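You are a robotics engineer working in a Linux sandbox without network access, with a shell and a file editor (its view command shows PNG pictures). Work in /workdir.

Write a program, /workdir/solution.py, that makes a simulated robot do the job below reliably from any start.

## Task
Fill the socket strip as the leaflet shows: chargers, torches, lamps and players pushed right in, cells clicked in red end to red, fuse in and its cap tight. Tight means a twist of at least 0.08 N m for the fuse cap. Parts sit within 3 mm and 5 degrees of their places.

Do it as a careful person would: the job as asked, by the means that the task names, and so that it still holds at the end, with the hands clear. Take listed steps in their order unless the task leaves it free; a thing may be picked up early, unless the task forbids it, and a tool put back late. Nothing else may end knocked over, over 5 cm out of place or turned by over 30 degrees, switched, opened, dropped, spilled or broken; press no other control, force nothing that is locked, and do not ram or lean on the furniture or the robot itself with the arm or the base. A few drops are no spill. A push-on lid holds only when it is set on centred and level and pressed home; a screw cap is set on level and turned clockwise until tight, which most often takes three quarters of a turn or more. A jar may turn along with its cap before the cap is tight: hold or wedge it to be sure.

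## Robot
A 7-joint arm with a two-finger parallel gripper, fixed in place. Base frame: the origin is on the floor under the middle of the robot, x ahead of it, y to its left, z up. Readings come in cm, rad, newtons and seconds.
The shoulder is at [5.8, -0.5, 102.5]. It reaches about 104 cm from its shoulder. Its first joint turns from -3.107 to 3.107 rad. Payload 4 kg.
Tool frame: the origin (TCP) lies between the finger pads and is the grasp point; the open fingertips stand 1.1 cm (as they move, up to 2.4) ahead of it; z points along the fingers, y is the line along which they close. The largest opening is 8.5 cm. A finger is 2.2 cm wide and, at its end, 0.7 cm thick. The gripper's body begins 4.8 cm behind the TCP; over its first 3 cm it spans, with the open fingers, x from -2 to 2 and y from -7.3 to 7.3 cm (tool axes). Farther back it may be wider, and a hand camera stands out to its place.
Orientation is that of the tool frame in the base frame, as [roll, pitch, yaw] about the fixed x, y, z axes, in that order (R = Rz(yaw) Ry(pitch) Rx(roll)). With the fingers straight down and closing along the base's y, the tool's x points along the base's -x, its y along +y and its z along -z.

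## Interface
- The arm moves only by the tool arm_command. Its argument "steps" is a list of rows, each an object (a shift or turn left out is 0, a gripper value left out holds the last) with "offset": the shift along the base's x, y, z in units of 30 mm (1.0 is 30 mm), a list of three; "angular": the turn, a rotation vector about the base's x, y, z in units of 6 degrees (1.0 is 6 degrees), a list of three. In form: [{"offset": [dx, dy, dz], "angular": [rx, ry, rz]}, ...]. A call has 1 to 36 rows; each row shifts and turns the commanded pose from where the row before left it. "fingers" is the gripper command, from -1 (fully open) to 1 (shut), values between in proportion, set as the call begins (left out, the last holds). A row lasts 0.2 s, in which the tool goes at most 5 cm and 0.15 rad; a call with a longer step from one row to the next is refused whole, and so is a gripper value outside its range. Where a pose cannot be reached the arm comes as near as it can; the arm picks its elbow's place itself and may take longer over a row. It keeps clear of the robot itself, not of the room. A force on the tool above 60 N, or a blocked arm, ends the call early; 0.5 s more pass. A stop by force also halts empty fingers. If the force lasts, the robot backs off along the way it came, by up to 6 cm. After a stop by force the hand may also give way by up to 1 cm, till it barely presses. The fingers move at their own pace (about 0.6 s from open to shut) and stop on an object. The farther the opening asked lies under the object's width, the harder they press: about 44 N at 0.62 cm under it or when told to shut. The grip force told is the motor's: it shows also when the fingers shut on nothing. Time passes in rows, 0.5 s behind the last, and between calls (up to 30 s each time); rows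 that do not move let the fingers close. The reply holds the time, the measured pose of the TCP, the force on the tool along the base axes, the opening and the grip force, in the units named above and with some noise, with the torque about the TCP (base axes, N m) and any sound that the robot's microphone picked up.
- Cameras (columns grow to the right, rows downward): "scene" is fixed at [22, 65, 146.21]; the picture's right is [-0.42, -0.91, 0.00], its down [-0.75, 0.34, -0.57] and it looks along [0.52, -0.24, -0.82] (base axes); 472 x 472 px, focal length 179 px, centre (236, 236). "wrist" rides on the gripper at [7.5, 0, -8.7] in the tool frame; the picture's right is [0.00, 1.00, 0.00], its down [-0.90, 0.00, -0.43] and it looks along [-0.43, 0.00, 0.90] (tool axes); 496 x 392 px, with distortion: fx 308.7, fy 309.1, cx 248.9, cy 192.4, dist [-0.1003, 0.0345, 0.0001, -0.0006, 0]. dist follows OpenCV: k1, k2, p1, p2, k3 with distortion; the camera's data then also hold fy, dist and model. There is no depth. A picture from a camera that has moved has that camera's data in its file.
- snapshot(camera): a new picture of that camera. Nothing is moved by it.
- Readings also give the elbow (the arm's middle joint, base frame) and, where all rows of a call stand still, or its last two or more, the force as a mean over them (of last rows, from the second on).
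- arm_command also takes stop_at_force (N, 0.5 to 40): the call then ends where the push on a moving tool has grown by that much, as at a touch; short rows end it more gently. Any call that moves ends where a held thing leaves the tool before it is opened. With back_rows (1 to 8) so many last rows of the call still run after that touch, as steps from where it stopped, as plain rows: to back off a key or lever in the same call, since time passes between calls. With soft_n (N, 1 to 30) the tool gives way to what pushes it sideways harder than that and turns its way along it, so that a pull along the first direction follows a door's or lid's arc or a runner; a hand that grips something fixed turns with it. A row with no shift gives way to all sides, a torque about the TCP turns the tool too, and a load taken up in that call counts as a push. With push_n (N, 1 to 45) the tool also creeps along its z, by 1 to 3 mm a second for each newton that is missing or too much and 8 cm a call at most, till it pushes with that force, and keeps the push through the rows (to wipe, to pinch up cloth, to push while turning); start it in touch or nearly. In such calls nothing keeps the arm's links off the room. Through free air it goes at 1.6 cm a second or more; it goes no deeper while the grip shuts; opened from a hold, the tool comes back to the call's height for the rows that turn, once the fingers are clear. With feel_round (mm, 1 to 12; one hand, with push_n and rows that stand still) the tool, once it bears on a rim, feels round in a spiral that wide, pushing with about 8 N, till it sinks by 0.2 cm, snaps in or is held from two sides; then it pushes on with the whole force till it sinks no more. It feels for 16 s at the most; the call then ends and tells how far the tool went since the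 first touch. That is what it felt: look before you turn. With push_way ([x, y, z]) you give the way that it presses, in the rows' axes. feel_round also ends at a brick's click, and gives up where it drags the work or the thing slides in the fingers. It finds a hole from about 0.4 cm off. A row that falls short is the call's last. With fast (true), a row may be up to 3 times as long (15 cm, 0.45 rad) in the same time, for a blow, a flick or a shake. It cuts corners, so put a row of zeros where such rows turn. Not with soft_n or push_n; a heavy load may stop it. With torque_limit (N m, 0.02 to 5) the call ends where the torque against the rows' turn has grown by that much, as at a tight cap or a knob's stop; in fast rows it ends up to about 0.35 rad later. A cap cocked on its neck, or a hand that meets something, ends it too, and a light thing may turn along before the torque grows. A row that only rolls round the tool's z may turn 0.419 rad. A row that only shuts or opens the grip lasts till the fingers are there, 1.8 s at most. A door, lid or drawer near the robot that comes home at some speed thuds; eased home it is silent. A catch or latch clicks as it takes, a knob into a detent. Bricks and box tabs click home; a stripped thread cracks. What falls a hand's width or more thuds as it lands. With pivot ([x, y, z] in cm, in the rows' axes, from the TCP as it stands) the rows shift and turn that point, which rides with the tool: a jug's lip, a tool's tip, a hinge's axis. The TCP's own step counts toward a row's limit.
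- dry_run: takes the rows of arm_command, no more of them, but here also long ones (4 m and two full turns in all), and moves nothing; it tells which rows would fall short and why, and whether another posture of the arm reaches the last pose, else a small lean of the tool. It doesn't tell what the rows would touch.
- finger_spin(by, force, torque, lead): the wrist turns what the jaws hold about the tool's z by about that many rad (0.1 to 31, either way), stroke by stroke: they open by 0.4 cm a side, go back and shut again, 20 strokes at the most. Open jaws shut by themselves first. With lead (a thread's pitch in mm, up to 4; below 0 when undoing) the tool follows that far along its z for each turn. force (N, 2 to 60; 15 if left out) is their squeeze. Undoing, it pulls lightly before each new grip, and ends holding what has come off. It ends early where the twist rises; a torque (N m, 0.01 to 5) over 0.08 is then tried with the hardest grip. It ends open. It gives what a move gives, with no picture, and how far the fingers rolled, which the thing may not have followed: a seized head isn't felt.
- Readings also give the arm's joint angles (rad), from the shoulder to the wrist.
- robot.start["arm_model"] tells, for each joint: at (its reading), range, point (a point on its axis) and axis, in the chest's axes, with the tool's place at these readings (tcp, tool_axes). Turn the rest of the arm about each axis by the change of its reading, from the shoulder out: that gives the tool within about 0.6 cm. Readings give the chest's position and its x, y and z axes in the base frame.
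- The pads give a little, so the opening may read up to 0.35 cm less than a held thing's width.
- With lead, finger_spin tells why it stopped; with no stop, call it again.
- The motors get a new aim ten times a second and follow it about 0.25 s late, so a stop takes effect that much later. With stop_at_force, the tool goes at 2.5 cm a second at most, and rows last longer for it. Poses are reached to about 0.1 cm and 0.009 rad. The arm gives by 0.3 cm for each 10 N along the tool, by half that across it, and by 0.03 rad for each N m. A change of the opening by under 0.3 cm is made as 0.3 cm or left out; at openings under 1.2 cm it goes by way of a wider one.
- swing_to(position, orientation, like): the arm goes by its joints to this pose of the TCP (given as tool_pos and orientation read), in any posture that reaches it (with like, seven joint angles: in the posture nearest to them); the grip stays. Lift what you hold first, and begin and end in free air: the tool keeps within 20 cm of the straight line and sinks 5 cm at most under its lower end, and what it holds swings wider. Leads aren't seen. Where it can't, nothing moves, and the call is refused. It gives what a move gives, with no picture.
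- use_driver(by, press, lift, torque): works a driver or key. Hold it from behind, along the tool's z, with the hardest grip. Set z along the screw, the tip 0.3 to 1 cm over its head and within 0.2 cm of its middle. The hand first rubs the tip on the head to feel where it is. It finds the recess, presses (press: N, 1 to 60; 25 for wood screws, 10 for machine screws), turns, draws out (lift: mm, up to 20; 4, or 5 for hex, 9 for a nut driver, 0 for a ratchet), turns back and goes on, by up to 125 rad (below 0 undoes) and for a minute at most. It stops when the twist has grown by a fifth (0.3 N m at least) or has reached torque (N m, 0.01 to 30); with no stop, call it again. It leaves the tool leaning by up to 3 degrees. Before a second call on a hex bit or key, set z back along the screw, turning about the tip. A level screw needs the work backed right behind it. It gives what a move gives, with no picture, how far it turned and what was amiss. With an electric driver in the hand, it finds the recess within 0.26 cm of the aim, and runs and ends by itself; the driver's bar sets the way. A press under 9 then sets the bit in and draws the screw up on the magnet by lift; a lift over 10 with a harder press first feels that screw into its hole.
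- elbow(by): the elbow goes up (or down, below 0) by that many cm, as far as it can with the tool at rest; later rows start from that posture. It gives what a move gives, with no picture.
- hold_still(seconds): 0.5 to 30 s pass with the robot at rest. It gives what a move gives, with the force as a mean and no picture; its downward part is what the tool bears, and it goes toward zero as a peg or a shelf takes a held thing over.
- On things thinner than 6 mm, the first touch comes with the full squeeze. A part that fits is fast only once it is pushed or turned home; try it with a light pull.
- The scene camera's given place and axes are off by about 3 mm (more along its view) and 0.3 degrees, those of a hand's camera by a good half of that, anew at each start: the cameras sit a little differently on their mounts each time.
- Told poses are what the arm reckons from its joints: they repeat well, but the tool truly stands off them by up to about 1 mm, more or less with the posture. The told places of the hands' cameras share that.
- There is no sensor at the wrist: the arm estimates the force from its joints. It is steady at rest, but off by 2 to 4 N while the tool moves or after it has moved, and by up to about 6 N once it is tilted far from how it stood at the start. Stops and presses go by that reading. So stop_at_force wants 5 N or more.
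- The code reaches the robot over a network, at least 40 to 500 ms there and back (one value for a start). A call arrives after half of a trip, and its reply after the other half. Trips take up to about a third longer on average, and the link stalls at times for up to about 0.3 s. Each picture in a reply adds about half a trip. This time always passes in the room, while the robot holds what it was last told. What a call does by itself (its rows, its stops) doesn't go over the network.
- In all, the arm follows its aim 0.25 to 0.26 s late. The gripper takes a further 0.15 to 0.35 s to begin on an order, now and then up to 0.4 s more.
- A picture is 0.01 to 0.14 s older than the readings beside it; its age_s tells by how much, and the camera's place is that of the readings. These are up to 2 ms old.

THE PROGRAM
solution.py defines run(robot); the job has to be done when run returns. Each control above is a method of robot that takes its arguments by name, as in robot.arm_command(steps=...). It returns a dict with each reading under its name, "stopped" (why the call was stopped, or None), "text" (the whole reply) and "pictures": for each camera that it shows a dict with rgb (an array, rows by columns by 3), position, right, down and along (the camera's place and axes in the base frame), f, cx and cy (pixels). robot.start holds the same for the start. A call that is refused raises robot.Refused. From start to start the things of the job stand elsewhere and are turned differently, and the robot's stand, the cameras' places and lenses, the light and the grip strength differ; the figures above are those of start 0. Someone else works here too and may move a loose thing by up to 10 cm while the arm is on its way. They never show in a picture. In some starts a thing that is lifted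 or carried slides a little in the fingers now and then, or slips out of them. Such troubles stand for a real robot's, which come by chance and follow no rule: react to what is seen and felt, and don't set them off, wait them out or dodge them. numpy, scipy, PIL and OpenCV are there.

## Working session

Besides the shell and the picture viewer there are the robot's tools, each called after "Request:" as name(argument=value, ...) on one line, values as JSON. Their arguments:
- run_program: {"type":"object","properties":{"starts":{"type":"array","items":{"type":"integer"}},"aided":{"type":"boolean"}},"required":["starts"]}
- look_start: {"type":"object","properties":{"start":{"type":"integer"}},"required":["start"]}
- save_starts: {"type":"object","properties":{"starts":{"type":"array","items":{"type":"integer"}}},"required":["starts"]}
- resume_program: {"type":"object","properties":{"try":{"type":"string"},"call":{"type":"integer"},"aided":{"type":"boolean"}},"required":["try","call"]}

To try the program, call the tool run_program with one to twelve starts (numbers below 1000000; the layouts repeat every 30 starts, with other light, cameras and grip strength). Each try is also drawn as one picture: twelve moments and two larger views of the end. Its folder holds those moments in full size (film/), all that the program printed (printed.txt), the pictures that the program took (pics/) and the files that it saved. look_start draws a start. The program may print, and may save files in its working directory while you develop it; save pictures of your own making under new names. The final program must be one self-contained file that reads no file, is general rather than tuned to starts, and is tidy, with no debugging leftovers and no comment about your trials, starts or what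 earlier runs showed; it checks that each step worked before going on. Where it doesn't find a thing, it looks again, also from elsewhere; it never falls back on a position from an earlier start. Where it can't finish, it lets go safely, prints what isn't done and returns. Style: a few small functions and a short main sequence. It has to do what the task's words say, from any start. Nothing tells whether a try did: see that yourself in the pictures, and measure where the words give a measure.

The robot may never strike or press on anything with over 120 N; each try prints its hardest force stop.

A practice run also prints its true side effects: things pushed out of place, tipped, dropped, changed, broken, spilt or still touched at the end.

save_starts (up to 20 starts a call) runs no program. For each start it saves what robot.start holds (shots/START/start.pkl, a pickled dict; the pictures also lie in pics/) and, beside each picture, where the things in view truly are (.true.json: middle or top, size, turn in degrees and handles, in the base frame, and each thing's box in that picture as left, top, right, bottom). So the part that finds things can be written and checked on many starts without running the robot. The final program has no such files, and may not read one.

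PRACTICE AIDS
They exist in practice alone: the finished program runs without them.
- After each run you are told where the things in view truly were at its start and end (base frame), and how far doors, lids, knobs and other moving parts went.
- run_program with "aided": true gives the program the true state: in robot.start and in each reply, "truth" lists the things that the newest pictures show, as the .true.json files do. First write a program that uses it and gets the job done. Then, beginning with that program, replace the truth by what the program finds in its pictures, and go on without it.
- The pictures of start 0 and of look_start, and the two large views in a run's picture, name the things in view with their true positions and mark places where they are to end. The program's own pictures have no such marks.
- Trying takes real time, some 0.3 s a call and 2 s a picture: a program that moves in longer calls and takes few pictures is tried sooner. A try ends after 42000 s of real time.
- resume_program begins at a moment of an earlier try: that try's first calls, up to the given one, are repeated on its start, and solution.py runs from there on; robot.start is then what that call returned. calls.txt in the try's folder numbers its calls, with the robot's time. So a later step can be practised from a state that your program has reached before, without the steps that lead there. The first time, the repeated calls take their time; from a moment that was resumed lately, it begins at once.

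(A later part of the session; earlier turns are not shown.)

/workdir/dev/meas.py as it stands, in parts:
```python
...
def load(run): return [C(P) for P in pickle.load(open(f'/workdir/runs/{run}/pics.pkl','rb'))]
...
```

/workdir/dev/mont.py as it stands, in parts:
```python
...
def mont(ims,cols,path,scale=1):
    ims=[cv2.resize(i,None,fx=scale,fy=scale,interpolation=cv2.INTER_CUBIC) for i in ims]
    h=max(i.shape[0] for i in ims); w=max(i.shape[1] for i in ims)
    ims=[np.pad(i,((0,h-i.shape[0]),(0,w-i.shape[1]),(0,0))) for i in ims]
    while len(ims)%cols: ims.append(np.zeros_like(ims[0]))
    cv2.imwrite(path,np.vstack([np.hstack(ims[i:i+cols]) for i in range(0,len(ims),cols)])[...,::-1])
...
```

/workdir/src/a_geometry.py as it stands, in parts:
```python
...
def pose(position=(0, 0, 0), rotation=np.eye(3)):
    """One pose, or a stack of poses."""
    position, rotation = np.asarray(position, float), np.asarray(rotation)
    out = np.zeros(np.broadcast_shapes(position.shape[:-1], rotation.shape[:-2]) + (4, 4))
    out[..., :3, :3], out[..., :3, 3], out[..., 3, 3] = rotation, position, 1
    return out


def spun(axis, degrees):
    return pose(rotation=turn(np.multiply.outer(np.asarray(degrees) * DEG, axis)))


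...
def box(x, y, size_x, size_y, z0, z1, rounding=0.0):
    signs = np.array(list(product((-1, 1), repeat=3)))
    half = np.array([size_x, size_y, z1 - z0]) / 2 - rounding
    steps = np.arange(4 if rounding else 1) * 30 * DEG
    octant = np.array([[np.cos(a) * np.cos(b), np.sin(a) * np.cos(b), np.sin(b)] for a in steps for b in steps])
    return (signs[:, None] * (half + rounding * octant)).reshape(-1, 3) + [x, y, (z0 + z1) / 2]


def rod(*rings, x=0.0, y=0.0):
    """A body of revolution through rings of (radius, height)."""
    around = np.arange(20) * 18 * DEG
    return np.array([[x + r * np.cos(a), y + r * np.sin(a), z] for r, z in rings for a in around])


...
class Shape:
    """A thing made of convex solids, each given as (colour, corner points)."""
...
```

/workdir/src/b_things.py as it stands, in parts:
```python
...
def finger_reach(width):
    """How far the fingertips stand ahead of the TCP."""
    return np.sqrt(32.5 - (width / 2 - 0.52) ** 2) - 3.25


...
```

```bash
cd /workdir && cat src/c_vision.py src/d_arm.py dev/x1.py dev/mk.sh
```

```text
# ---------------------------------------------------------------- the height map

MAP_CORNER, MAP_SIZE, MAP_STEP = np.array([-50.0, -22.0]), (1050, 540), 0.1


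def map_cells(points):
    cells = ((points[..., :2] - np.float32(MAP_CORNER)) / MAP_STEP + 0.5).astype(np.int32)
    return np.clip(cells[..., 0], 0, MAP_SIZE[0] - 1), np.clip(cells[..., 1], 0, MAP_SIZE[1] - 1)


def pile(heights, shape, at, tones=None):
    """Raises the height map to the top of the shape; notes in 'tones' how bright it is from above."""
    for (colour, corners), planes in zip(shape.solids, np.split(shape.planes @ inverse(at), shape.first[1:])):
        i, j = map_cells(apply(at, corners))
        patch = np.s_[i.min():i.max() + 1, j.min():j.max() + 1]
        x, y = (np.float32(np.mgrid[patch]).T * MAP_STEP + MAP_CORNER).T
        top, bottom = np.full(x.shape, np.inf), np.full(x.shape, -np.inf)
        for a, b, c, d in planes:
            level = -(a * x + b * y + d) / np.copysign(max(abs(c), 1e-4), c)
            np.minimum(top, level, out=top) if not np.signbit(c) else np.maximum(bottom, level, out=bottom)
        higher = (top > bottom) & (top > heights[patch])
        heights[patch][higher] = top[higher]
        if tones is not None:
            tones[patch][higher] = COLOURS[colour][0][0]
    return heights


def padded(heights, margin):
    size = 2 * int(round(margin / MAP_STEP)) + 1
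    return cv2.dilate(heights, cv2.getStructuringElement(cv2.MORPH_ELLIPSE, (size, size))) + margin


def in_sight(points, eye, heights):
    """Whether the line from each point to the eye stays over the height map."""
    line = points[..., None, :] + unit(eye - points)[..., None, :] * np.geomspace(0.3, 12, 20)[:, None]
    return (line[..., 2] + 0.1 > heights[map_cells(line)]).all(-1)


# ---------------------------------------------------------------- seeing

# A colour runs from its lit to its shaded tint, with a spread. A tint is (brightness, red over green,
# green over blue), in logarithms and relative to the white of the strip.
COLOURS = {
    "white": ((0.15, -0.02, -0.04), (-0.6, 0.06, 0.15), 0.05), "grey": ((-0.3, -0.04, -0.08), (-1.15, 0.08, 0.22), 0.05),
    "black": ((-1.0, -0.04, -0.08), (-1.9, 0.12, 0.22), 0.06), "hole": ((-1.15, 0.0, 0.0), (-2.2, 0.16, 0.3), 0.1),
    "steel": ((0.1, -0.06, -0.12), (-0.85, 0.15, 0.25), 0.09), "brass": ((-0.45, 0.2, 0.95), (-1.4, 0.33, 1.05), 0.16),
    "brown": ((-0.45, 0.2, 0.22), (-1.4, 0.3, 0.45), 0.06), "wood": ((-0.2, 0.08, 0.15), (-1.6, 0.16, 0.35), 0.06),
    "teal": ((-0.6, -0.88, -0.09), (-1.45, -0.5, 0.2), 0.14), "purple": ((-0.6, 0.26, -0.68), (-1.35, 0.34, -0.3), 0.1),
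    "red": ((-0.45, 0.88, -0.03), (-1.25, 1.0, 0.25), 0.13), "green": ((-0.7, -0.75, 0.5), (-1.35, -0.5, 0.7), 0.13),
    "blue": ((-0.55, -0.35, -0.68), (-1.2, -0.12, -0.2), 0.1), "pink": ((-0.1, 0.52, -0.34), (-1.05, 0.53, 0.06), 0.09),
    "orange": ((-0.4, 0.57, 0.72), (-1.15, 0.63, 0.78), 0.11), "yellow": ((-0.3, 0.16, 1.35), (-1.0, 0.23, 1.45), 0.15),
    "table": ((-0.4, 0.1, 0.08), (-1.8, 0.16, 0.2), 0.05), "wall": ((-0.35, 0.2, 0.7), (-1.0, 0.25, 0.85), 0.07)}
TINT_CORNER, TINT_STEP, TINT_SIZE = np.array([-2.8, -1.3, -1.1]), np.array([0.1, 0.03, 0.05]), (36, 92, 64)
DIRECTIONS = sphere(260)
SKIN_POINTS, EDGE_POINTS, BORDER = 64, 72, 24


def colour_table():
    """For each colour and each tint: how sure it is that the tint is this colour and not the background."""
    tints, likeness = np.indices(TINT_SIZE).reshape(3, -1).T * TINT_STEP + TINT_CORNER, {}
    for name, (lit, shaded, scatter) in COLOURS.items():
        scale = np.array([0.25, scatter, 1.7 * scatter])
        offset, run = (tints - lit) / scale, np.subtract(shaded, lit) / scale
        offset -= np.outer(np.clip(offset @ run / (run @ run), 0, 1), run)
        likeness[name] = (1 + (offset ** 2).sum(1) / 8) ** -5
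    background = 0.03 + 0.7 * likeness["table"] + 0.4 * likeness["wood"] + 0.5 * likeness["wall"]
    return np.float32([own / (own + background) for own in likeness.values()])


COLOUR_TABLE = colour_table()


def colour_numbers(shape):
    return np.array([list(COLOURS).index(colour) for colour, _ in shape.solids])


class View:
    """A picture without its lens distortion. Its camera's 'pose' is in the bench frame."""

    def __init__(self, picture):
        rows, columns = picture["rgb"].shape[:2]
        lens = np.array([[picture["f"], 0, picture["cx"]], [0, picture.get("fy", picture["f"]), picture["cy"]], [0, 0, 1]])
        self.lens = lens + np.outer([BORDER, BORDER, 0], Z)
        x, y = cv2.initUndistortRectifyMap(lens, np.array(picture.get("dist", [0] * 5), float), None, self.lens,
                                           (columns + 2 * BORDER, rows + 2 * BORDER), cv2.CV_32FC1)
        self.rgb = cv2.remap(np.float32(picture["rgb"]), x, y, cv2.INTER_CUBIC, borderMode=cv2.BORDER_REPLICATE).clip(0)
        self.free = np.uint8((x > 2) & (y > 2) & (x < columns - 3) & (y < rows - 3))
        self.free[[0, -1]] = self.free[:, [0, -1]] = 0
        axes = np.column_stack([picture["right"], picture["down"], picture["along"]])
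        self.pose = self.told = pose(picture["position"], Rotation.from_matrix(axes).as_matrix())

    def balance(self, white):
        logs = np.log(cv2.GaussianBlur(self.rgb, (0, 0), 0.6) / np.float32(white) + 0.04)
        tints = logs @ np.float32([[1 / 3, 1, 0], [1 / 3, -1, 1], [1 / 3, 0, -1]])
        cells = np.round((tints - TINT_CORNER) / TINT_STEP).astype(int)
        self.codes = np.ravel_multi_index(np.moveaxis(cells, -1, 0), TINT_SIZE, mode="clip").astype(np.int32)
        self.tints = tints * np.float32([1, 1, 0.7])
        self.roots = np.sqrt(self.rgb / np.float32(white))

    def cover(self, shape, at, margin):
        """Marks what the shape hides, and a margin of pixels round it, as not free."""
        for solid in (apply(inverse(self.pose) @ at, points) for _, points in shape.solids):
            rays = (solid / np.maximum(solid[:, 2:], 0.5)) @ self.lens.T
            rim = cv2.convexHull(np.int32(rays[:, :2].round()))
            cv2.fillConvexPoly(self.free, rim, 0)
            cv2.polylines(self.free, [rim], True, 0, 2 * margin)

    def project(self, points):
        rays = apply(np.float32(self.lens @ inverse(self.pose)[:3]), points)
        return rays[..., :2] / np.maximum(rays[..., 2:], 1e-3)

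    def pixels(self, spots):
        """Indices into the flattened picture; spots outside it fall on its rim, which is never free."""
        rows, columns = self.free.shape
        return (np.clip(spots[..., 1] + 0.5, 0, rows - 1).astype(np.int32) * columns
                + np.clip(spots[..., 0] + 0.5, 0, columns - 1).astype(np.int32))

    def shows(self, points):
        return self.free.take(self.pixels(self.project(points))) > 0


@lru_cache(maxsize=None)
def template(shape, direction):
    """What the shape shows from one of the DIRECTIONS: skin and edge points, the edges' sides, the colours."""
    eye = shape.middle + DIRECTIONS[direction] * 25
    skin, facing, skin_solid = shape.faces(eye)
    edge, _, side, edge_solid = shape.outline(eye)
    i, j = spread(facing, SKIN_POINTS)[0], spread(np.ones(len(edge)), EDGE_POINTS)[0]
    sides = np.vstack([0 * skin[i], -side[j], side[j]])
    colours = colour_numbers(shape)[np.concatenate([skin_solid[i], edge_solid[j]])]
    return np.float32(np.vstack([skin[i], edge[j], edge[j]])), np.float32(sides), colours


def agreement(shape, poses, views, step=0.13, heights=None):
    """From 0 to 1 for each pose: the shape's colours are where they should be, and change across its edges."""
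    sums, counts, edges = np.zeros((2, len(poses))), np.zeros((2, len(poses))), np.s_[:, SKIN_POINTS:]
    for view in views:
        eyes = np.einsum("nji,nj->ni", poses[:, :3, :3], view.pose[:3, 3] - poses[:, :3, 3]) - shape.middle
        used, which = np.unique((np.float32(eyes) @ np.float32(DIRECTIONS.T)).argmax(1), return_inverse=True)
        points, sides, colours = (np.array(column) for column in zip(*(template(shape, d) for d in used)))
        points = apply(np.float32(poses), (points + step * sides)[which])
        pixels = view.pixels(view.project(points))
        inner, outer = pixels[:, :-EDGE_POINTS], pixels[:, -EDGE_POINTS:]
        match = COLOUR_TABLE[colours[which], view.codes.take(inner)]
        tints = view.tints.reshape(-1, 3)
        contrast = tints.take(inner[edges], 0) - tints.take(outer, 0)
        contrast = np.einsum("nmk,nmk->nm", contrast, contrast)
        match[edges] = (0.25 + 0.75 * match[edges]) * contrast / (contrast + 0.04)
        weight = view.free.take(inner) * (20 / np.linalg.norm(eyes, axis=1, keepdims=True))
        if heights is not None:
            weight *= in_sight(points[:, :-EDGE_POINTS], view.pose[:3, 3], heights)
        sums += np.add.reduceat(match * weight, [0, SKIN_POINTS], axis=1).T
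        counts += np.add.reduceat(weight, [0, SKIN_POINTS], axis=1).T
    return np.sqrt(((sums + 2) / (counts + 10)).prod(0))


def edge_misses(shape, at, view, reach, heights):
    """The shape's edges against the nearest edges in the picture: for each point its place, the pixels
    that it should move, and the pixels that it moves by for each cm along the bench's axes."""
    eye = view.pose[:3, 3]
    points, along, side, solid = shape.outline(apply(inverse(at), eye))
    points, along, side = apply(at, points), along @ at[:3, :3].T, side @ at[:3, :3].T
    spots = view.project(points)
    across = unit(view.project(points + 0.01 * along) - spots)[:, ::-1] * [1, -1]
    gain = np.stack([((view.project(points + 0.01 * axis) - spots) * across).sum(1) * 100 for axis in (X, Y, Z)], 1)
    outward = np.sign((gain * side).sum(1, keepdims=True))
    steps = np.arange(-reach - 2, reach + 2.01, 0.25)
    lines = np.float32(spots[:, None] + (across * outward)[:, None] * steps[:, None])
    pixels = view.pixels(lines)
    keep = view.free.take(pixels).all(1) & (True if heights is None else in_sight(points, eye, heights))
    if not keep.any():
        return np.zeros((0, 3)), np.zeros(0), np.zeros((0, 3))
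    profile = cv2.remap(view.roots, lines[keep], None, cv2.INTER_CUBIC)
    slope = np.linalg.norm(profile[:, 4:] - profile[:, :-4], axis=2)
    before, here, after = slope[:, 5:-7], slope[:, 6:-6], slope[:, 7:-5]
    own = COLOUR_TABLE[colour_numbers(shape)[solid[keep], None], view.codes.take(pixels[keep])]
    polarity = 0.3 + own[:, :-16] * (1 - 0.5 * own[:, 16:])
    merit = ((here >= before) & (here >= after) & (here > 0.025)) * np.minimum(here, 0.15) * polarity
    best = np.arange(len(merit)), (merit * np.exp(-0.5 * (steps[8:-8] / reach) ** 2)).argmax(1)
    bend = np.maximum(2 * here[best] - before[best] - after[best], 1e-6)
    misses = steps[8:-8][best[1]] + 0.125 * (after[best] - before[best]) / bend
    found = merit[best] > 0
    return points[keep][found], misses[found], (gain * outward)[keep][found]


def twist_rows(points, gain, centre):
    return np.hstack([gain, np.cross(points - centre, gain)])


def robust_solve(rows, misses, scale, stiffness, drift):
    """The change that fits most of the misses, held back by a prior from which we have already drifted."""
    change = np.zeros(rows.shape[1])
    for width in (3 * scale, 2 * scale, scale, scale, scale):
        weighted = rows.T / (1 + ((misses - rows @ change) / width) ** 2) ** 2 / (1 + scale ** 2)
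        change = np.linalg.solve(weighted @ rows + stiffness, weighted @ misses - stiffness @ drift)
    return change


def leeway(shift, degrees, axes=np.eye(3)):
    """The stiffness of a prior that leaves so much play along and about the axes."""
    both = np.kron(np.eye(2), axes)
    return both @ np.diag(np.concatenate([np.ones(3) * shift, np.ones(3) * degrees * DEG]) ** -2.0) @ both.T


def refine(shape, at, views, stiffness, heights=None, reaches=(4, 3, 2, 1.5)):
    """The pose nearby at which the shape's edges lie on those in the pictures."""
    drift = np.zeros(6)
    for reach in reaches:
        points, misses, gain = map(np.concatenate, zip(*(edge_misses(shape, at, v, reach, heights) for v in views)))
        change = robust_solve(twist_rows(points, gain, apply(at, shape.middle)), misses, 0.4 * reach, stiffness, drift)
        at, drift = nudged(at, shape.middle, change), drift + change
    return at


def distinct(shape, poses, scores, count, apart):
    """The best of the poses, no two of them with all corners nearer to each other than 'apart'."""
    probes, chosen, scores = apply(poses, shape.middle + np.diag(np.ptp(shape.corners, axis=0) / 2)), [], scores.copy()
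    while len(chosen) < count and scores.max() > 0:
        chosen.append(scores.argmax())
        scores[np.linalg.norm(probes - probes[chosen[-1]], axis=2).max(1) < apart] = 0
    return poses[chosen]


def climb(shape, poses, views, play, rng, axes=np.eye(3)):
    """Moves each pose by shrinking random steps to where it agrees best with the pictures."""
    blur = min(0.35, 0.3 * np.ptp(shape.corners, axis=0).min())
    for share in np.geomspace(1, 0.2, 8):
        changes = rng.normal(size=(len(poses), 40, 6)) * play * share @ np.kron(np.eye(2), axes.T)
        changes[:, 0] = 0
        tries = nudged(poses[:, None], shape.middle, changes).reshape(-1, 4, 4)
        scores = agreement(shape, tries, views, max(0.13, blur * share ** 0.6)).reshape(len(poses), -1)
        weights = np.exp((scores - scores.max(1, keepdims=True)) / (0.3 * scores.std(1, keepdims=True) + 1e-6))
        poses = nudged(poses, shape.middle, np.einsum("nm,nmk->nk", weights / weights.sum(1, keepdims=True), changes))
    return poses


def coloured_spots(colour, size, views, heights, count):
    """Places over the height map round which all views show the colour."""
    grid = np.float32(np.moveaxis(np.mgrid[WALL_X:50:0.7, TABLE_FRONT:19:0.7, 0.8:12:1.2], 0, -1))
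    total, seen = np.zeros(grid.shape[:3]), np.full(grid.shape[:3], 0.3)
    for view in views:
        match = COLOUR_TABLE[list(COLOURS).index(colour)].take(view.codes)
        blur = 0.3 * size * view.lens[0, 0] / view.pose[2, 3]
        match = cv2.GaussianBlur(match, (0, 0), blur) - 0.6 * cv2.GaussianBlur(match, (0, 0), 2.5 * blur)
        pixels = view.pixels(view.project(grid))
        total += match.take(pixels) * view.free.take(pixels)
        seen += view.free.take(pixels)
    over = grid[..., 2] - padded(heights, 0.3)[map_cells(grid)]
    scores, spots = total / seen * ((over > 0) & (over < 7)), []
    while len(spots) < count and scores.max() > 0.06:
        spots.append(grid[np.unravel_index(scores.argmax(), scores.shape)])
        scores[np.linalg.norm(grid[..., :2] - spots[-1][:2], axis=-1) < 1 + 0.7 * size] = 0
    return spots


def search(kind, spots, views, heights, rng):
    """The resting pose near one of the spots that agrees best with the pictures, and its agreement."""
    shape, seeds, ground = kind.shape, [], padded(heights, 0.5)
    for spot in spots:
        near = sorted((v for v in views if v.shows(spot)), key=lambda v: np.linalg.norm(v.pose[:3, 3] - spot))[:3]
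        poses = spun(Z, rng.uniform(0, 360, 1500)) @ kind.rests[rng.integers(len(kind.rests), size=1500)]
        poses[:, :2, 3] += spot[:2] - apply(poses, kind.anchor)[:, :2] + rng.normal(size=(1500, 2)) * (0.2 + 0.15 * kind.size)
        poses[:, 2, 3] += rng.uniform(0, 1.2, 1500) + rng.choice([0, 0, max(ground[map_cells(spot)] - 1.2, 0)], 1500)
        middles = apply(poses, shape.middle)
        scores = agreement(shape, poses, near, 0.35) * (middles[:, 2] > heights[map_cells(middles)])
        seeds.append((scores.max(), distinct(shape, poses, scores, 10, 0.5 * shape.radius), near))
    results = [(0.0, None)]
    for first, poses, near in sorted(seeds, key=lambda seed: -seed[0])[:3]:
        if len(poses) and first > 0.6 * results[0][0]:
            poses = climb(shape, poses, near, np.array([0.4, 0.4, 0.4, 0.16, 0.16, 0.2]), rng)
            for at in distinct(shape, poses, agreement(shape, poses, near, heights=heights), 3, 0.5):
                at = refine(shape, at, near, leeway(0.3, 8), heights)
                results.append((agreement(shape, at[None], near, heights=heights)[0], at))
            results.sort(key=lambda result: -result[0])
    return results[0]


# ---------------------------------------------------------------- the arm

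DOWN = np.diag([1.0, -1, -1])


class Linkage:
    """The arm's joints, in the base frame."""

    def __init__(self, start):
        model = start["arm_model"]
        self.chest = pose(start["chest position"], np.array(start["chest axes"]).T)
        self.at, self.range, self.points, self.axes = (np.array(model[k]) for k in ("at", "range", "point", "axis"))
        self.tool = pose(model["tcp"], Rotation.from_matrix(np.array(model["tool_axes"]).T).as_matrix())
        self.shoulder = np.append(self.points[0, :2], self.points[1, 2])
        chain = [self.shoulder, self.points[3], self.points[5], self.tool[:3, 3]]
        self.upper, self.lower, self.hand = np.linalg.norm(np.diff(chain, axis=0), axis=1)

    def forward(self, joints):
        out = self.chest
        for point, axis, change in zip(self.points, self.axes, (joints - self.at).T):
            out = out @ pose(point) @ spun(axis, change / DEG) @ pose(-point)
        return out @ self.tool

    def postures(self, tools):
        """The elbow-up joint angles for tool poses, and how many rad they keep from their limits."""
        tools = inverse(self.chest) @ tools
        x, y, z = (tools[..., :3, 3] - self.hand * tools[..., :3, 2] - self.shoulder).T
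        span = np.sqrt(x * x + y * y + z * z)
        elbow = np.arccos(np.clip((span ** 2 - self.upper ** 2 - self.lower ** 2) / (2 * self.upper * self.lower), -1, 1))
        lift = np.arctan2(np.hypot(x, y), z) - np.arctan2(self.lower * np.sin(elbow), self.upper + self.lower * np.cos(elbow))
        swing = np.arctan2(y, x)
        wrist = (spun(Y, -(lift + elbow) / DEG) @ spun(Z, -swing / DEG) @ tools @ spun(Z, 180))[..., :3, :3]
        sign = np.where(wrist[..., 0, 2] < -0.3 * abs(wrist[..., 1, 2]), -1, 1)
        joints = np.stack([swing, lift, 0 * lift, elbow, -np.arctan2(sign * wrist[..., 1, 2], sign * wrist[..., 0, 2]),
                           sign * np.arccos(np.clip(wrist[..., 2, 2], -1, 1)),
                           -np.arctan2(sign * wrist[..., 2, 1], -sign * wrist[..., 2, 0])], axis=-1)
        slack = np.minimum(joints - self.range[:, 0], self.range[:, 1] - joints)
        slack[..., 3] = np.minimum(slack[..., 3], elbow - 0.25)
        return joints, slack.min(-1)


def rows_between(start, goal, step):
    """Equal rows that lead from one pose to another."""
    shift, twist = goal[:3, 3] - start[:3, 3], turn_vector(goal[:3, :3] @ start[:3, :3].T)
    count = int(np.clip(np.ceil(max(np.linalg.norm(shift) / step, np.linalg.norm(twist) / 0.13)), 1, 36))
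    return [{"offset": (shift / count / 3).tolist(), "angular": (twist / count / DEG / 6).tolist()}] * count
class A:
    def __init__(s,robot):
        s.robot=robot; s.r=robot.start; s.pics=[]; s.link=Linkage(robot.start); s.T={}; s.note(robot.start)
        pk=s.raw['pink usb player']; s.bench=pose(pk['centre'][:2]+[73])@spun(Z,pk['yaw'])@pose([3.6,8.5,0]); s.aim=s.told(); s.loud=True
    def note(s,r):
        if not hasattr(s,'raw'): s.raw={}
        for t in r.get('truth') or []: s.raw[t['name']]=t
        s.last=r.get('truth')
    def where(s,n): return apply(inverse(s.bench),s.raw[n]['centre'])
    def told(s): return pose(s.r['tool_pos'],Rotation.from_euler('xyz',s.r['orientation']).as_matrix())
    def tool(s): return inverse(s.bench)@s.told()
    def say(s,tag,goal=None):
        r=s.r; t=s.tool(); known=('stopped','text','time_s','tool_pos','orientation','ft_force','ft_torque','width','finger_force','joint angles','elbow','pictures','truth','chest position','chest axes',"joints allow a turn about the tool's z of")
        e='' if goal is None else 'err %s %s'%((t-goal)[:3,3].round(2),np.degrees(turn_vector(t[:3,:3]@goal[:3,:3].T)).round(1))
        if s.loud: print(tag,'t',r['time_s'],t[:3,3].round(2),e,'F',r['ft_force'],'T',r['ft_torque'][2],'w',r['width'],r['finger_force'],(r['stopped'] or '')[:110],{k:v for k,v in r.items() if k not in known and 'stopped' not in k and k!='mean force'} or '')
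    def move(s,goal,step=3,tag='move',**kw):
        s.r=s.robot.arm_command(steps=rows_between(s.aim,s.bench@goal,step),**kw)
        s.aim=s.told() if s.r['stopped'] or 'push_n' in kw or any('reach' in k for k in s.r) else s.bench@goal
        s.say(tag,goal)
    def still(s,n=2,tag='still',**kw):
        s.r=s.robot.arm_command(steps=[{}]*n,**kw)
        if 'push_n' in kw: s.aim=s.told()
        s.say(tag)
    def grip(s,w): s.still(1,'grip',fingers=float(np.clip(1-w/4.25,-1,1)))
    def swing(s,goal):
        g=s.bench@goal; q,sl=s.link.postures(g)
        s.r=s.robot.swing_to(position=g[:3,3].tolist(),orientation=Rotation.from_matrix(g[:3,:3]).as_euler('xyz').tolist(),like=q.tolist()); s.aim=g
        s.say('swing',goal)
        if s.loud: print('   dq',(np.array(s.r['joint angles'])-q).round(2),'slack',sl.round(2))
    def up(s,z):
        g=inverse(s.bench)@s.aim; g[2,3]=z; s.move(g,tag='up')
    def snap(s,cam='wrist'):
        r=s.robot.snapshot(camera=cam); s.note(r); B=s.bench
        s.pics.append(dict(pic=r['pictures'][cam],tool=s.tool(),truth=r.get('truth'),width=s.r['width'],o=B[:3,3]-[0,0,73],B=B[:3,:3],q=s.r['joint angles']))
        import pickle; pickle.dump(s.pics,open('pics.pkl','wb'))
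    def tell(s,n):
        for t in s.last:
            if t['name']==n: print('   TRUE',n,apply(inverse(s.bench),t['centre']).round(2),t['yaw'],t['tilt'])
def down(p,yaw=0): return pose(p)@spun(Z,yaw)@pose(rotation=DOWN)
def resumed(robot,pk=(43.1,31.1),yaw=-45):
    a=A.__new__(A); a.robot=robot; a.r=robot.start; a.pics=[]; a.link=Linkage(robot.start); a.note(robot.start)
    a.bench=pose([*pk,73])@spun(Z,yaw)@pose([3.6,8.5,0]); a.aim=a.told(); a.loud=False; return a
#!/bin/bash
# experiment = geometry + things + arm + helper + given file
cd /workdir; cat src/a_geometry.py src/b_things.py src/d_arm.py dev/x1.py "$1" > solution.py
```

View /workdir/start0/pics/000_scene.png

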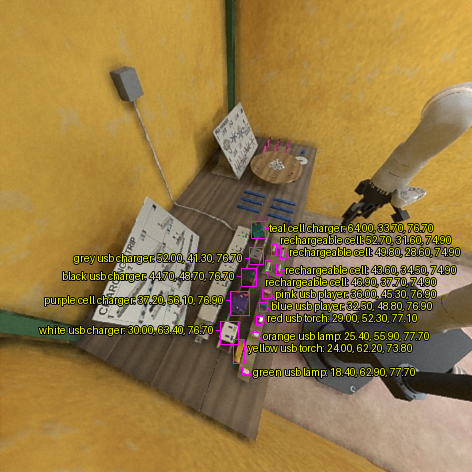

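```bash
cd /workdir && cat dev/mont.py dev/exp_survey.py; ls shots/3 shots/3/pics runs runs/007_start3; python -c "
import pickle,json
d=pickle.load(open('runs/007_start3/pics.pkl','rb'))
print(len(d)); print({k:(v if k not in('pic','truth') else '..') for k,v in d[0].items()})
print({k:(v if k!='rgb' else v.shape) for k,v in d[0]['pic'].items()})
for t in d[0]['truth']: print(t)
s=pickle.load(open('shots/3/start.pkl','rb')); print(s.keys())
print({k:(v if k!='rgb' else v.shape) for k,v in s['pictures']['scene'].items()})
"
```

```text
import cv2,numpy as np,pickle,sys
def mont(ims,cols,path,scale=1):
    ims=[cv2.resize(i,None,fx=scale,fy=scale,interpolation=cv2.INTER_CUBIC) for i in ims]
    h=max(i.shape[0] for i in ims); w=max(i.shape[1] for i in ims)
    ims=[np.pad(i,((0,h-i.shape[0]),(0,w-i.shape[1]),(0,0))) for i in ims]
    while len(ims)%cols: ims.append(np.zeros_like(ims[0]))
    cv2.imwrite(path,np.vstack([np.hstack(ims[i:i+cols]) for i in range(0,len(ims),cols)])[...,::-1])
if __name__=='__main__':
    P=pickle.load(open(sys.argv[1]+'/pics.pkl','rb')); idx=eval(sys.argv[2]); 
    ims=[]
    for i in idx:
        im=np.ascontiguousarray(P[i]['pic']['rgb']); cv2.putText(im,str(i),(3,14),0,.5,(0,255,0)); ims.append(im)
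    mont(ims,int(sys.argv[3]),sys.argv[5] if len(sys.argv)>5 else 'pics/a.png',float(sys.argv[4]))
import numpy as np, pickle, time
from scipy.spatial.transform import Rotation as Rot
def rotv(w): return Rot.from_rotvec(w).as_matrix()
def rz(a): return rotv([0,0,a])
DOWN=np.diag([1.,-1,-1])
CT=np.column_stack([[0,1,0],[-0.9024,0,-0.4311],[-0.4311,0,0.9024]]); CP=np.array([7.5,0,-8.7])
class A:
    def __init__(s,robot):
        s.robot=robot; s.r=robot.start; s.pics=[]
        s.truth=robot.start.get('truth'); s.aim=s.pose(); s.quiet=True
        pk=[x for x in s.truth if 'pink' in x['name']][0]; s.yaw=np.radians(pk['yaw']); s.B=rz(s.yaw)
        s.o=np.array(pk['centre'][:2]+[0])+s.B@[3.6,8.5,0]
    def pose(s): return np.array(s.r['tool_pos']), Rot.from_euler('xyz', s.r['orientation']).as_matrix()
    def split(s,p,R):
        z=R[:,2]; ax=np.cross([0,0,-1],z); n=np.linalg.norm(ax); t=ax/max(n,1e-9)*np.arctan2(n,-z[2])
        x=rotv(-t)@R[:,0]; az=np.arctan2(p[1],p[0]-6)
        return t, az+(np.arctan2(x[1],x[0])-az+np.pi)%(2*np.pi)-np.pi
    def go(s,p,R,step=4,**kw):
        p0,R0=s.aim; t0,y0=s.split(p0,R0); t1,y1=s.split(p,R)
        n=int(max(np.ceil(np.linalg.norm(p-p0)/step),np.ceil((np.linalg.norm(t1-t0)+abs(y1-y0))/0.14),1))
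        rows=[];Rp=R0
        for i in range(1,n+1):
            f=i/n; Ri=rotv(t0+(t1-t0)*f)@rz(y0+(y1-y0)*f)@DOWN
            rows.append(dict(offset=list((p-p0)/n/3),angular=list(np.degrees(Rot.from_matrix(Ri@Rp.T).as_rotvec())/6)));Rp=Ri
        for k in range(0,n,36):
            s.r=s.robot.arm_command(steps=rows[k:k+36],**kw)
        q,Q=s.pose(); bad=s.r['stopped'] or any('reach' in k for k in s.r); s.aim=(q,Q) if bad else (p,R)
        if bad or not s.quiet: print('go t',s.r['time_s'],'err',(q-p).round(2),np.degrees(Rot.from_matrix(Q@R.T).as_rotvec()).round(2),s.r['joint angles'],s.r['ft_force'],s.r['width'],s.r['stopped'],[v for k,v in s.r.items() if 'reach' in k])
    def gob(s,p,R,**kw): s.go(s.o+s.B@p,s.B@R,**kw)
    def view(s,target,az,el,dist):
        az,el=np.radians([az,el]); R=rz(az)@rotv([0,np.pi/2-el-np.radians(25.53),0])@DOWN
        pc=np.array(target)-R@CT[:,2]*dist
        return pc-R@CP,R
    def look(s,target,az,el,dist,up=0):
        p,R=s.view(target,az,el,dist)
        if up:
            q,Q=s.pose(); s.go(np.array([q[0],q[1],max(q[2],up)]),Q); s.gob(np.array([p[0],p[1],max(p[2],up)]),R)
        s.gob(p,R); s.snap()
    def snap(s,cam='wrist'):
        r=s.robot.snapshot(camera=cam)
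        s.pics.append(dict(pic=r['pictures'][cam],pose=s.pose(),truth=r.get('truth'),width=s.r['width'],o=s.o,B=s.B,q=s.r['joint angles']))
    def save(s): pickle.dump(s.pics,open('pics.pkl','wb'))
def run(robot):
    a=A(robot)
    for u in (0,-13,-26,13,26): a.look([u,-4,73],90,90,36)
    T={}
    for P in a.pics:
        for x in P['truth']: T[x['name']]=x
    a.look([4,9.5,77],0,65,22)
    a.look([-18,9.5,77],90,90,22)
    a.look([4,9.5,77],170,65,22)
    for n,x in T.items():
        if n=='fuse cap' or (x['tilt']>1 and ('charger' in n or 'torch' in n)):
            c=a.B.T@(np.array(x['centre'])-a.o)
            for az,el in ((-30,60),(100,85)) if c[0]<0 else ((100,85),(200,55)):
                a.look(c,az,el,21); a.pics[-1]['what']=n
    a.save()
runs:
002_start1
004_start1
005_start1
006_start1
007_start0
007_start1
007_start2
007_start3
007_start4
007_start5
007_start6
007_start7
007_start8
007_start9
008_start1
009_start1
010_start1
011_start1
012_start1
013_start1
014_start1
015_start1
016_start1

runs/007_start3:
calls.txt
film
film.png
pics
pics.pkl
printed.txt
solution.py

shots/3:
pics
start.pkl

shots/3/pics:
000_scene.json
000_scene.png
000_scene.true.json
000_wrist.json
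000_wrist.png
000_wrist.true.json
14
{'pic': '..', 'pose': (array([43.24, 33.11, 97.92]), array([[ 0.63782545,  0.70932117,  0.30007028],
       [ 0.63987212, -0.70487797,  0.30612208],
       [ 0.4286518 , -0.00324585, -0.90346394]])), 'truth': '..', 'width': 8.51, 'o': array([48.15599205, 38.06482323,  0.        ]), 'B': array([[ 0.70710678,  0.70710678,  0.        ],
       [-0.70710678,  0.70710678, -0.        ],
       [-0.        ,  0.        ,  1.        ]]), 'q': [1.077, 0.26, 0.469, 1.918, -0.335, 0.574, 0.386]}
{'position': array([ 45.5 ,  35.32, 109.06]), 'right': array([ 7.087e-01, -7.055e-01, -2.000e-04]), 'down': array([-0.7055, -0.7087,  0.0011]), 'along': array([-9.e-04, -6.e-04, -1.e+00]), 'f': 308.7, 'cx': 248.9, 'cy': 192.4, 'fy': 309.1, 'dist': array([-1.003e-01,  3.450e-02,  1.000e-04, -6.000e-04,  0.000e+00]), 'model': 'radial', 'age_s': 0.112, 'rgb': (392, 496, 3)}
{'name': 'fuse', 'centre': [59.4, 14.8, 75.1], 'size': [0.6, 0.6, 2.5], 'yaw': -45.0, 'tilt': 0, 'foot_top_z': [73.8, 76.3]}
{'name': 'black usb charger', 'centre': [48.2, 38.0, 76.7], 'size': [5.2, 4.8, 5.9], 'yaw': -45.0, 'tilt': 0, 'foot_top_z': [73.7, 79.6]}
{'name': 'red usb torch', 'centre': [32.5, 41.7, 77.1], 'size': [2.1, 2.1, 6.9], 'yaw': -45.0, 'tilt': 0, 'foot_top_z': [73.7, 80.6]}
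{'name': 'green usb lamp', 'centre': [21.9, 52.3, 77.7], 'size': [1.2, 2.0, 8.1], 'yaw': -45.0, 'tilt': 0, 'foot_top_z': [73.7, 81.8]}
{'name': 'teal cell charger', 'centre': [62.9, 23.4, 76.9], 'size': [6.8, 5.2, 6.3], 'yaw': -45.0, 'tilt': 0, 'foot_top_z': [73.7, 80.0]}
{'name': 'rechargeable cell', 'centre': [50.4, 27.1, 74.9], 'size': [5.0, 1.4, 1.4], 'yaw': -45.0, 'tilt': 8, 'foot_top_z': [74.1, 75.7]}
{'name': 'rechargeable cell', 'centre': [47.2, 23.9, 74.9], 'size': [5.0, 1.4, 1.4], 'yaw': 135.0, 'tilt': 8, 'foot_top_z': [74.1, 75.7]}
{'name': 'white usb charger', 'centre': [32.6, 61.4, 75.6], 'size': [5.2, 4.8, 5.9], 'yaw': -165.0, 'tilt': 90, 'foot_top_z': [73.0, 78.2]}
{'name': 'blue usb player', 'centre': [36.1, 38.2, 76.9], 'size': [1.2, 2.5, 6.5], 'yaw': -45.0, 'tilt': 0, 'foot_top_z': [73.7, 80.2]}
{'name': 'yellow usb torch', 'centre': [26.5, 39.4, 73.8], 'size': [2.1, 2.1, 6.9], 'yaw': 130.0, 'tilt': 85, 'foot_top_z': [72.5, 75.2]}
{'name': 'purple cell charger', 'centre': [40.8, 45.5, 76.9], 'size': [6.8, 5.2, 6.3], 'yaw': -45.0, 'tilt': 0, 'foot_top_z': [73.7, 80.0]}
{'name': 'rechargeable cell', 'centre': [56.3, 21.0, 74.9], 'size': [5.0, 1.4, 1.4], 'yaw': 135.0, 'tilt': 8, 'foot_top_z': [74.1, 75.7]}
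{'name': 'rechargeable cell', 'centre': [53.3, 17.9, 74.9], 'size': [5.0, 1.4, 1.4], 'yaw': -45.0, 'tilt': 8, 'foot_top_z': [74.1, 75.7]}
{'name': 'grey usb charger', 'centre': [55.6, 30.7, 76.7], 'size': [5.2, 4.8, 5.9], 'yaw': -45.0, 'tilt': 0, 'foot_top_z': [73.7, 79.6]}
{'name': 'pink usb player', 'centre': [39.6, 34.6, 76.9], 'size': [1.2, 2.5, 6.5], 'yaw': -45.0, 'tilt': 0, 'foot_top_z': [73.7, 80.2]}
{'name': 'orange usb lamp', 'centre': [29.0, 45.3, 77.7], 'size': [1.2, 2.0, 8.1], 'yaw': -45.0, 'tilt': 0, 'foot_top_z': [73.7, 81.8]}
dict_keys(['stopped', 'text', 'time_s', 'tool_pos', 'orientation', 'ft_force', 'ft_torque', 'width', 'finger_force', 'joint angles', 'elbow', 'chest position', 'chest axes', 'pictures', 'arm_model'])
{'position': array([ 22.  ,  50.  , 130.21]), 'right': array([-0.8838, -0.4678,  0.    ]), 'down': array([-0.4543,  0.8583, -0.2384]), 'along': array([ 0.1115, -0.2107, -0.9712]), 'f': 214.8, 'cx': 236.0, 'cy': 236.0, 'age_s': 0.106, 'rgb': (472, 472, 3)}
```

```bash
cd /workdir && python dev/mont.py runs/007_start3 "[0,1,2,3,4,5,6,7,8]" 3 1 && python - <<'E'
import sys; sys.path.insert(0,'dev')
from mont import mont
import pickle
ims=[pickle.load(open(f'shots/{i}/start.pkl','rb'))['pictures']['scene']['rgb'] for i in (1,2,3,4,6,8,12,16,27)]
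mont(ims,3,'pics/b.png')
E
```

```text
(no output)
```

View /workdir/pics/a.png

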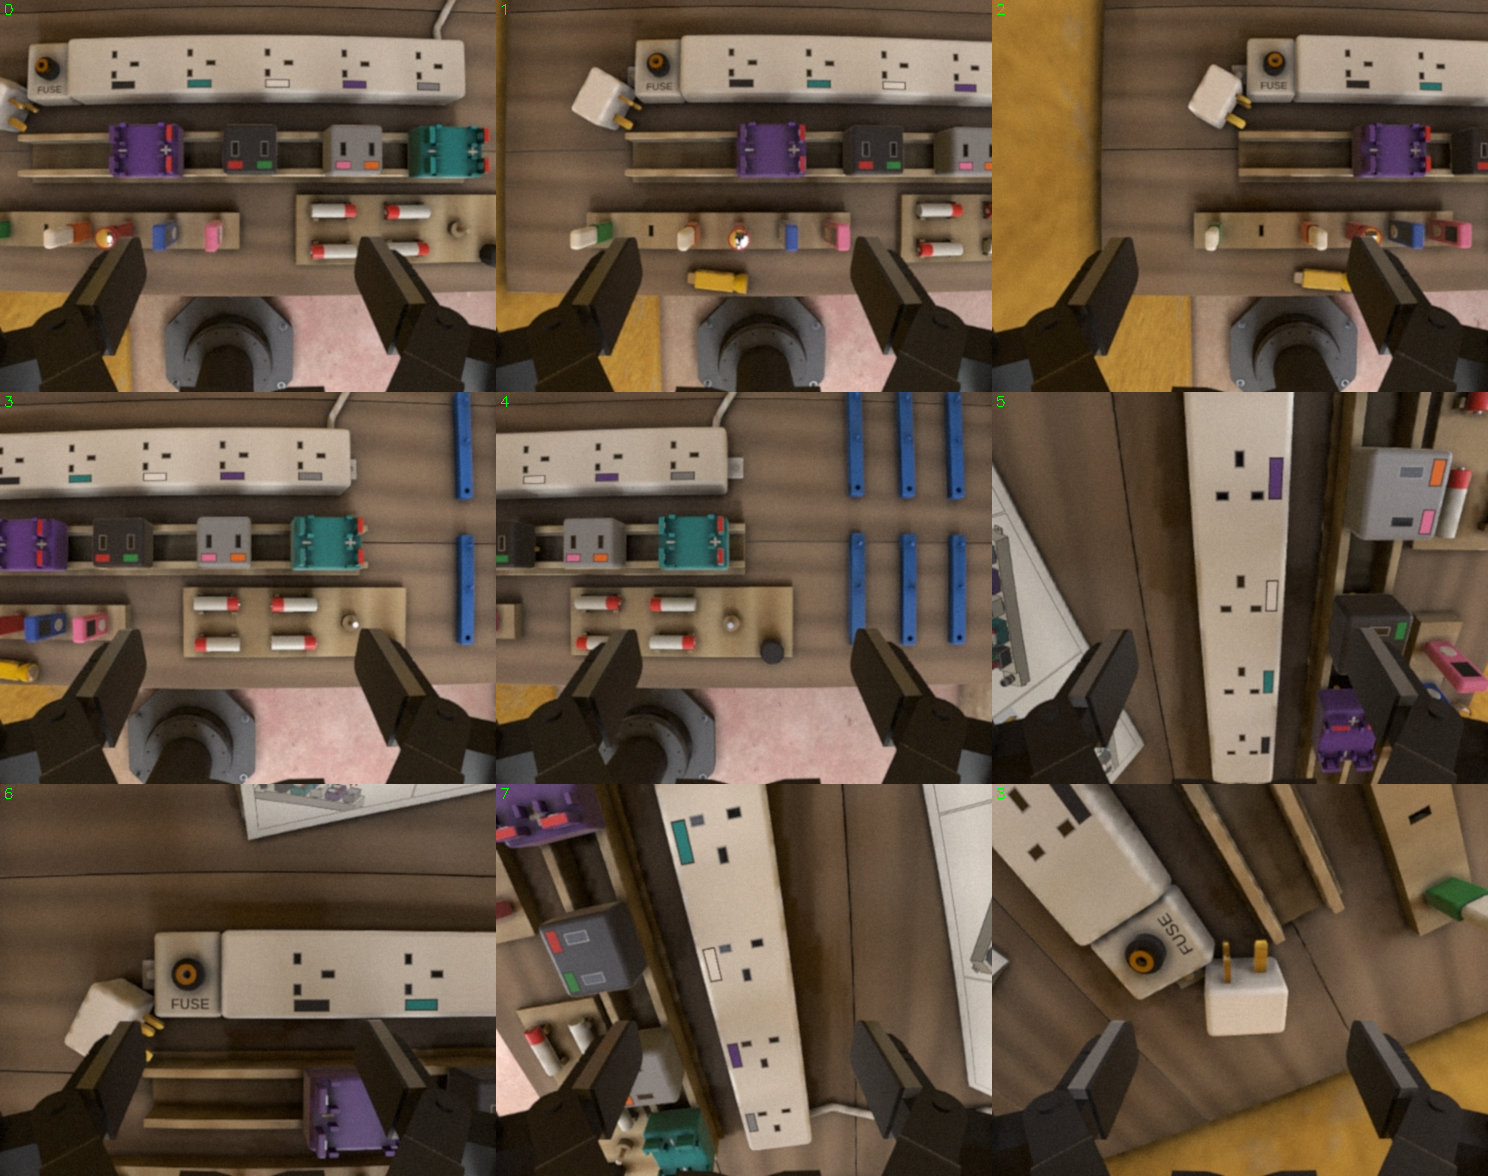

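View /workdir/pics/b.png

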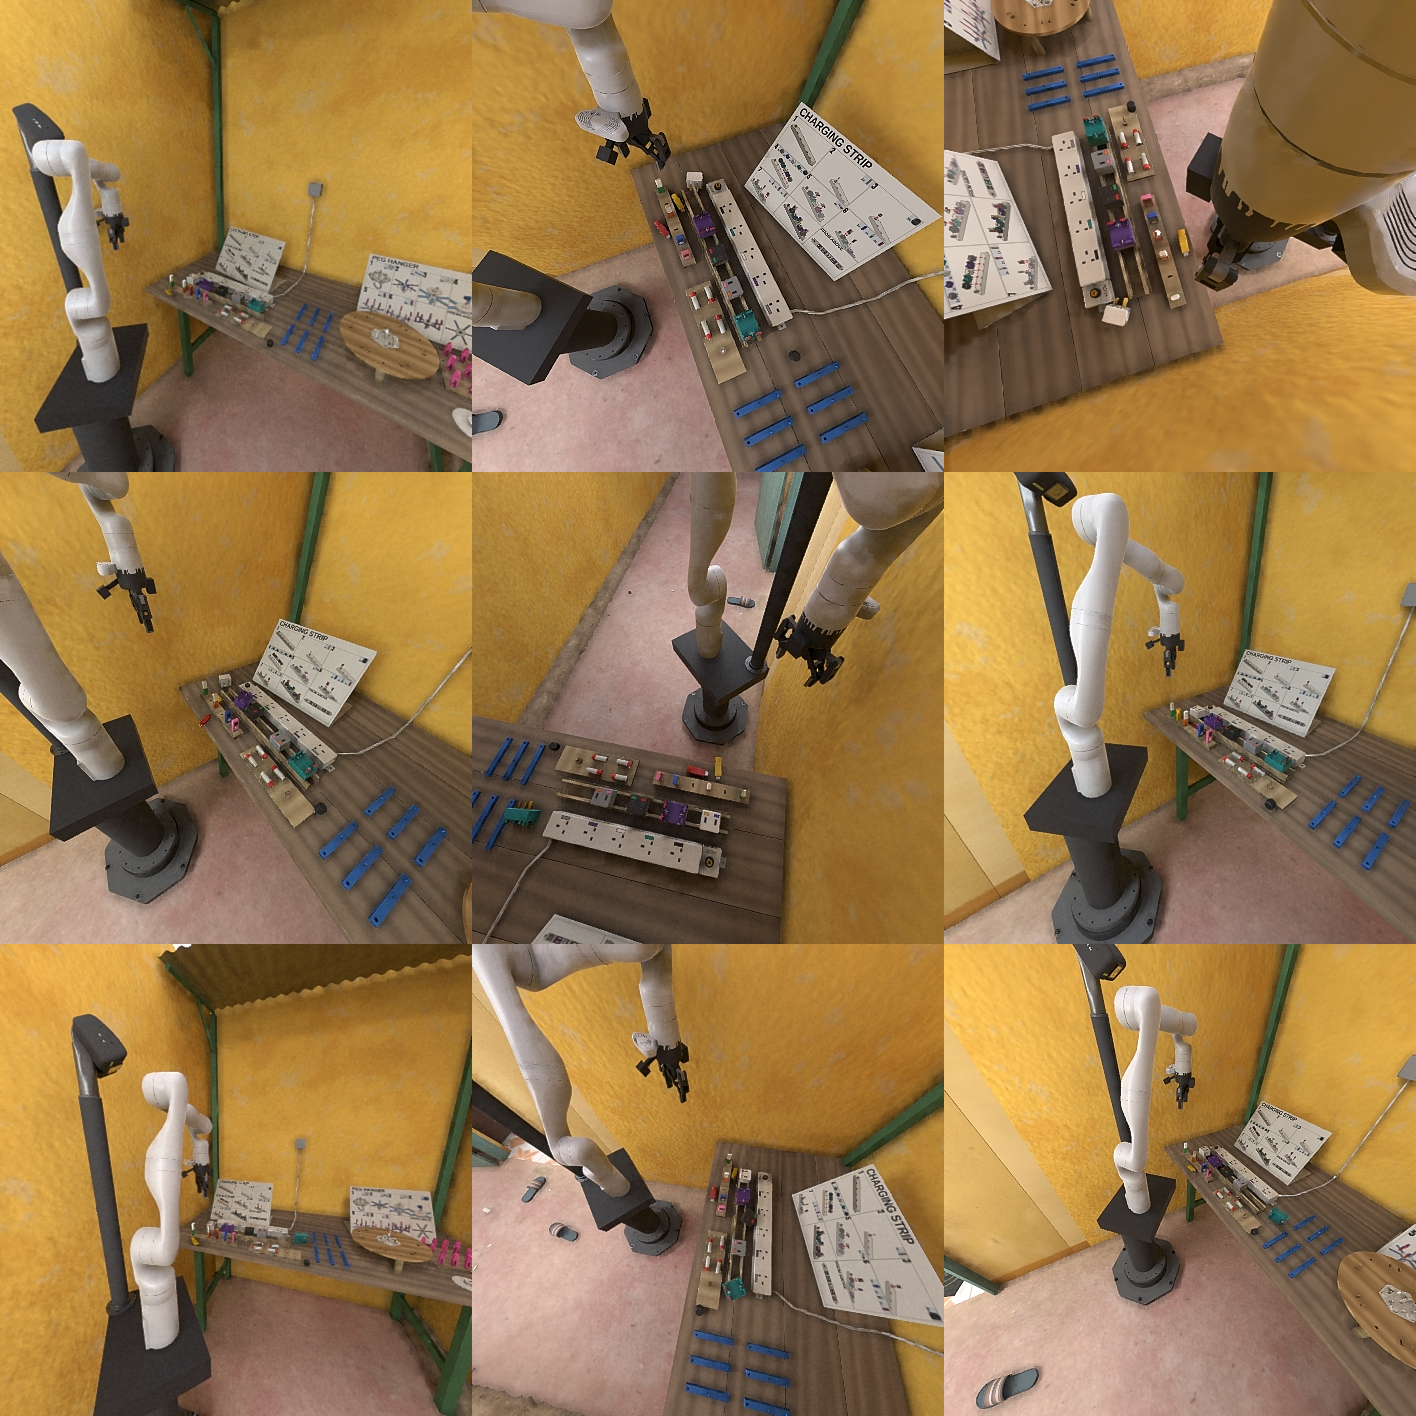

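```bash
cd /workdir && python - <<'E'
import re
s=open('src/b_things.py').read()
i=s.index('@lru_cache(maxsize=None)\ndef fingers')
s=s[:i]+'''@lru_cache(maxsize=None)
def fingers(width):
    tip, inner, solids = finger_reach(width), width / 2, []
    for side in (-1, 1):
        def link(half, *outline):
            return "black", np.array([[x, side * y, z] for x in (-half, half) for y, z in outline])
        solids += [link(1.1, (inner, tip), (inner + 0.68, tip), (inner, tip - 3.8), (inner + 0.68, tip - 3.8)),
                   link(0.8, (inner + 0.6, tip - 0.4), (inner + 1.2, tip - 1.0), (inner + 1.6, tip - 3.8), (inner + 0.6, tip - 3.8)),
                   link(1.8, (inner + 0.2, tip - 4.1), (inner + 1.6, tip - 3.8), (inner + 3.1, tip - 4.7),
                        (max(inner + 3.3, 5.4), -5.2), (max(inner + 2, 6.4), -7.5), (5.0, -9.5), (0.5, -9.5))]
    return Shape(*solids)


WRIST = Shape(("black", box(0, 0, 4.2, 8.8, -9.0, -4.8)), ("black", rod((3.8, -8.2), (3.9, -14.0))),
              ("white", rod((4.7, -14.0), (4.9, -36.0))), ("black", box(1.9, 0, 15.8, 3.8, -13.5, -7.9)),
              ("white", box(4.2, 0, 8.4, 9.4, -19.0, -13.5)))
CAMERA = pose([7.5, 0, -8.7]) @ spun(Y, -25.53) @ spun(Z, 90)
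'''
open('src/b_things.py','w').write(s)
E
cat > dev/lib.py <<'E'
import sys,glob,pickle,time,json
sys.path.insert(0,'/workdir/dev')
for f in sorted(glob.glob('/workdir/src/*.py')): exec(compile(open(f).read(),f,'exec'))
from mont import mont
np.set_printoptions(precision=2,suppress=True,linewidth=170)
def true_bench(i):
    T=json.load(open(f'/workdir/shots/{i%30}/pics/000_scene.true.json'))
    return T
E
python - <<'E'
exec(open('/workdir/dev/lib.py').read())
print(CAMERA)
print(str(true_bench(3))[:600])
print(open('/workdir/tab.py').read())
E
```

```text
[[ 0.   -0.9  -0.43  7.5 ]
 [ 1.    0.    0.    0.  ]
 [ 0.   -0.43  0.9  -8.7 ]
 [ 0.    0.    0.    1.  ]]
{'time_s': 0.0, 'things': [{'name': 'black usb charger', 'centre': [48.2, 38.0, 76.7], 'size': [5.2, 4.8, 5.9], 'yaw': -45.0, 'tilt': 0, 'foot_top_z': [73.7, 79.6], 'box': [155, 183, 181, 210]}, {'name': 'red usb torch', 'centre': [32.5, 41.7, 77.1], 'size': [2.1, 2.1, 6.9], 'yaw': -45.0, 'tilt': 0, 'foot_top_z': [73.7, 80.6], 'box': [208, 229, 219, 242]}, {'name': 'green usb lamp', 'centre': [21.9, 52.3, 77.7], 'size': [1.2, 2.0, 8.1], 'yaw': -45.0, 'tilt': 0, 'foot_top_z': [73.7, 81.8], 'box': [227, 293, 236, 300]}, {'name': 'teal cell charger', 'centre': [62.9, 23.4, 76.9], 'size': [6.8, 5.
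import json,pickle,numpy as np
for s in range(30):
    d=pickle.load(open(f'shots/{s}/start.pkl','rb'))
    t=json.load(open(f'shots/{s}/pics/000_scene.true.json'))['things']
    p=d['pictures']
    print('==',s,'tool',d['tool_pos'],d['orientation'],'scene',p['scene']['position'],p['scene']['f'],p['scene']['rgb'].shape,'wrist f',p['wrist']['f'],p['wrist']['rgb'].shape, 'chest',d['chest position'])
    f=[x for x in t if 'grey usb' in x['name']]
    yaws=[x['yaw'] for x in t if 'charger' in x['name']]
    a=np.radians(np.median(yaws))
    R=np.array([[np.cos(a),np.sin(a)],[-np.sin(a),np.cos(a)]])
    ch=[x for x in t if 'charger' in x['name'] and x['tilt']==0]
    o=np.mean([x['centre'][:2] for x in ch],0)
    print('  o',o.round(1),'yaw',np.degrees(a))
    if s<8:
      for x in sorted(t,key=lambda x:x['name'].split()[-1]+x['name']):
        print('   ',x['name'].ljust(22),(R@(np.array(x['centre'][:2])-o)).round(1),x['centre'][2],x['size'],x['yaw'],x['tilt'],x['foot_top_z'])
    else:
      print('   ',len(t),[(x['name'],x['tilt']) for x in t if x['tilt'] not in (0,8)], min(x['foot_top_z'][0] for x in t))
```

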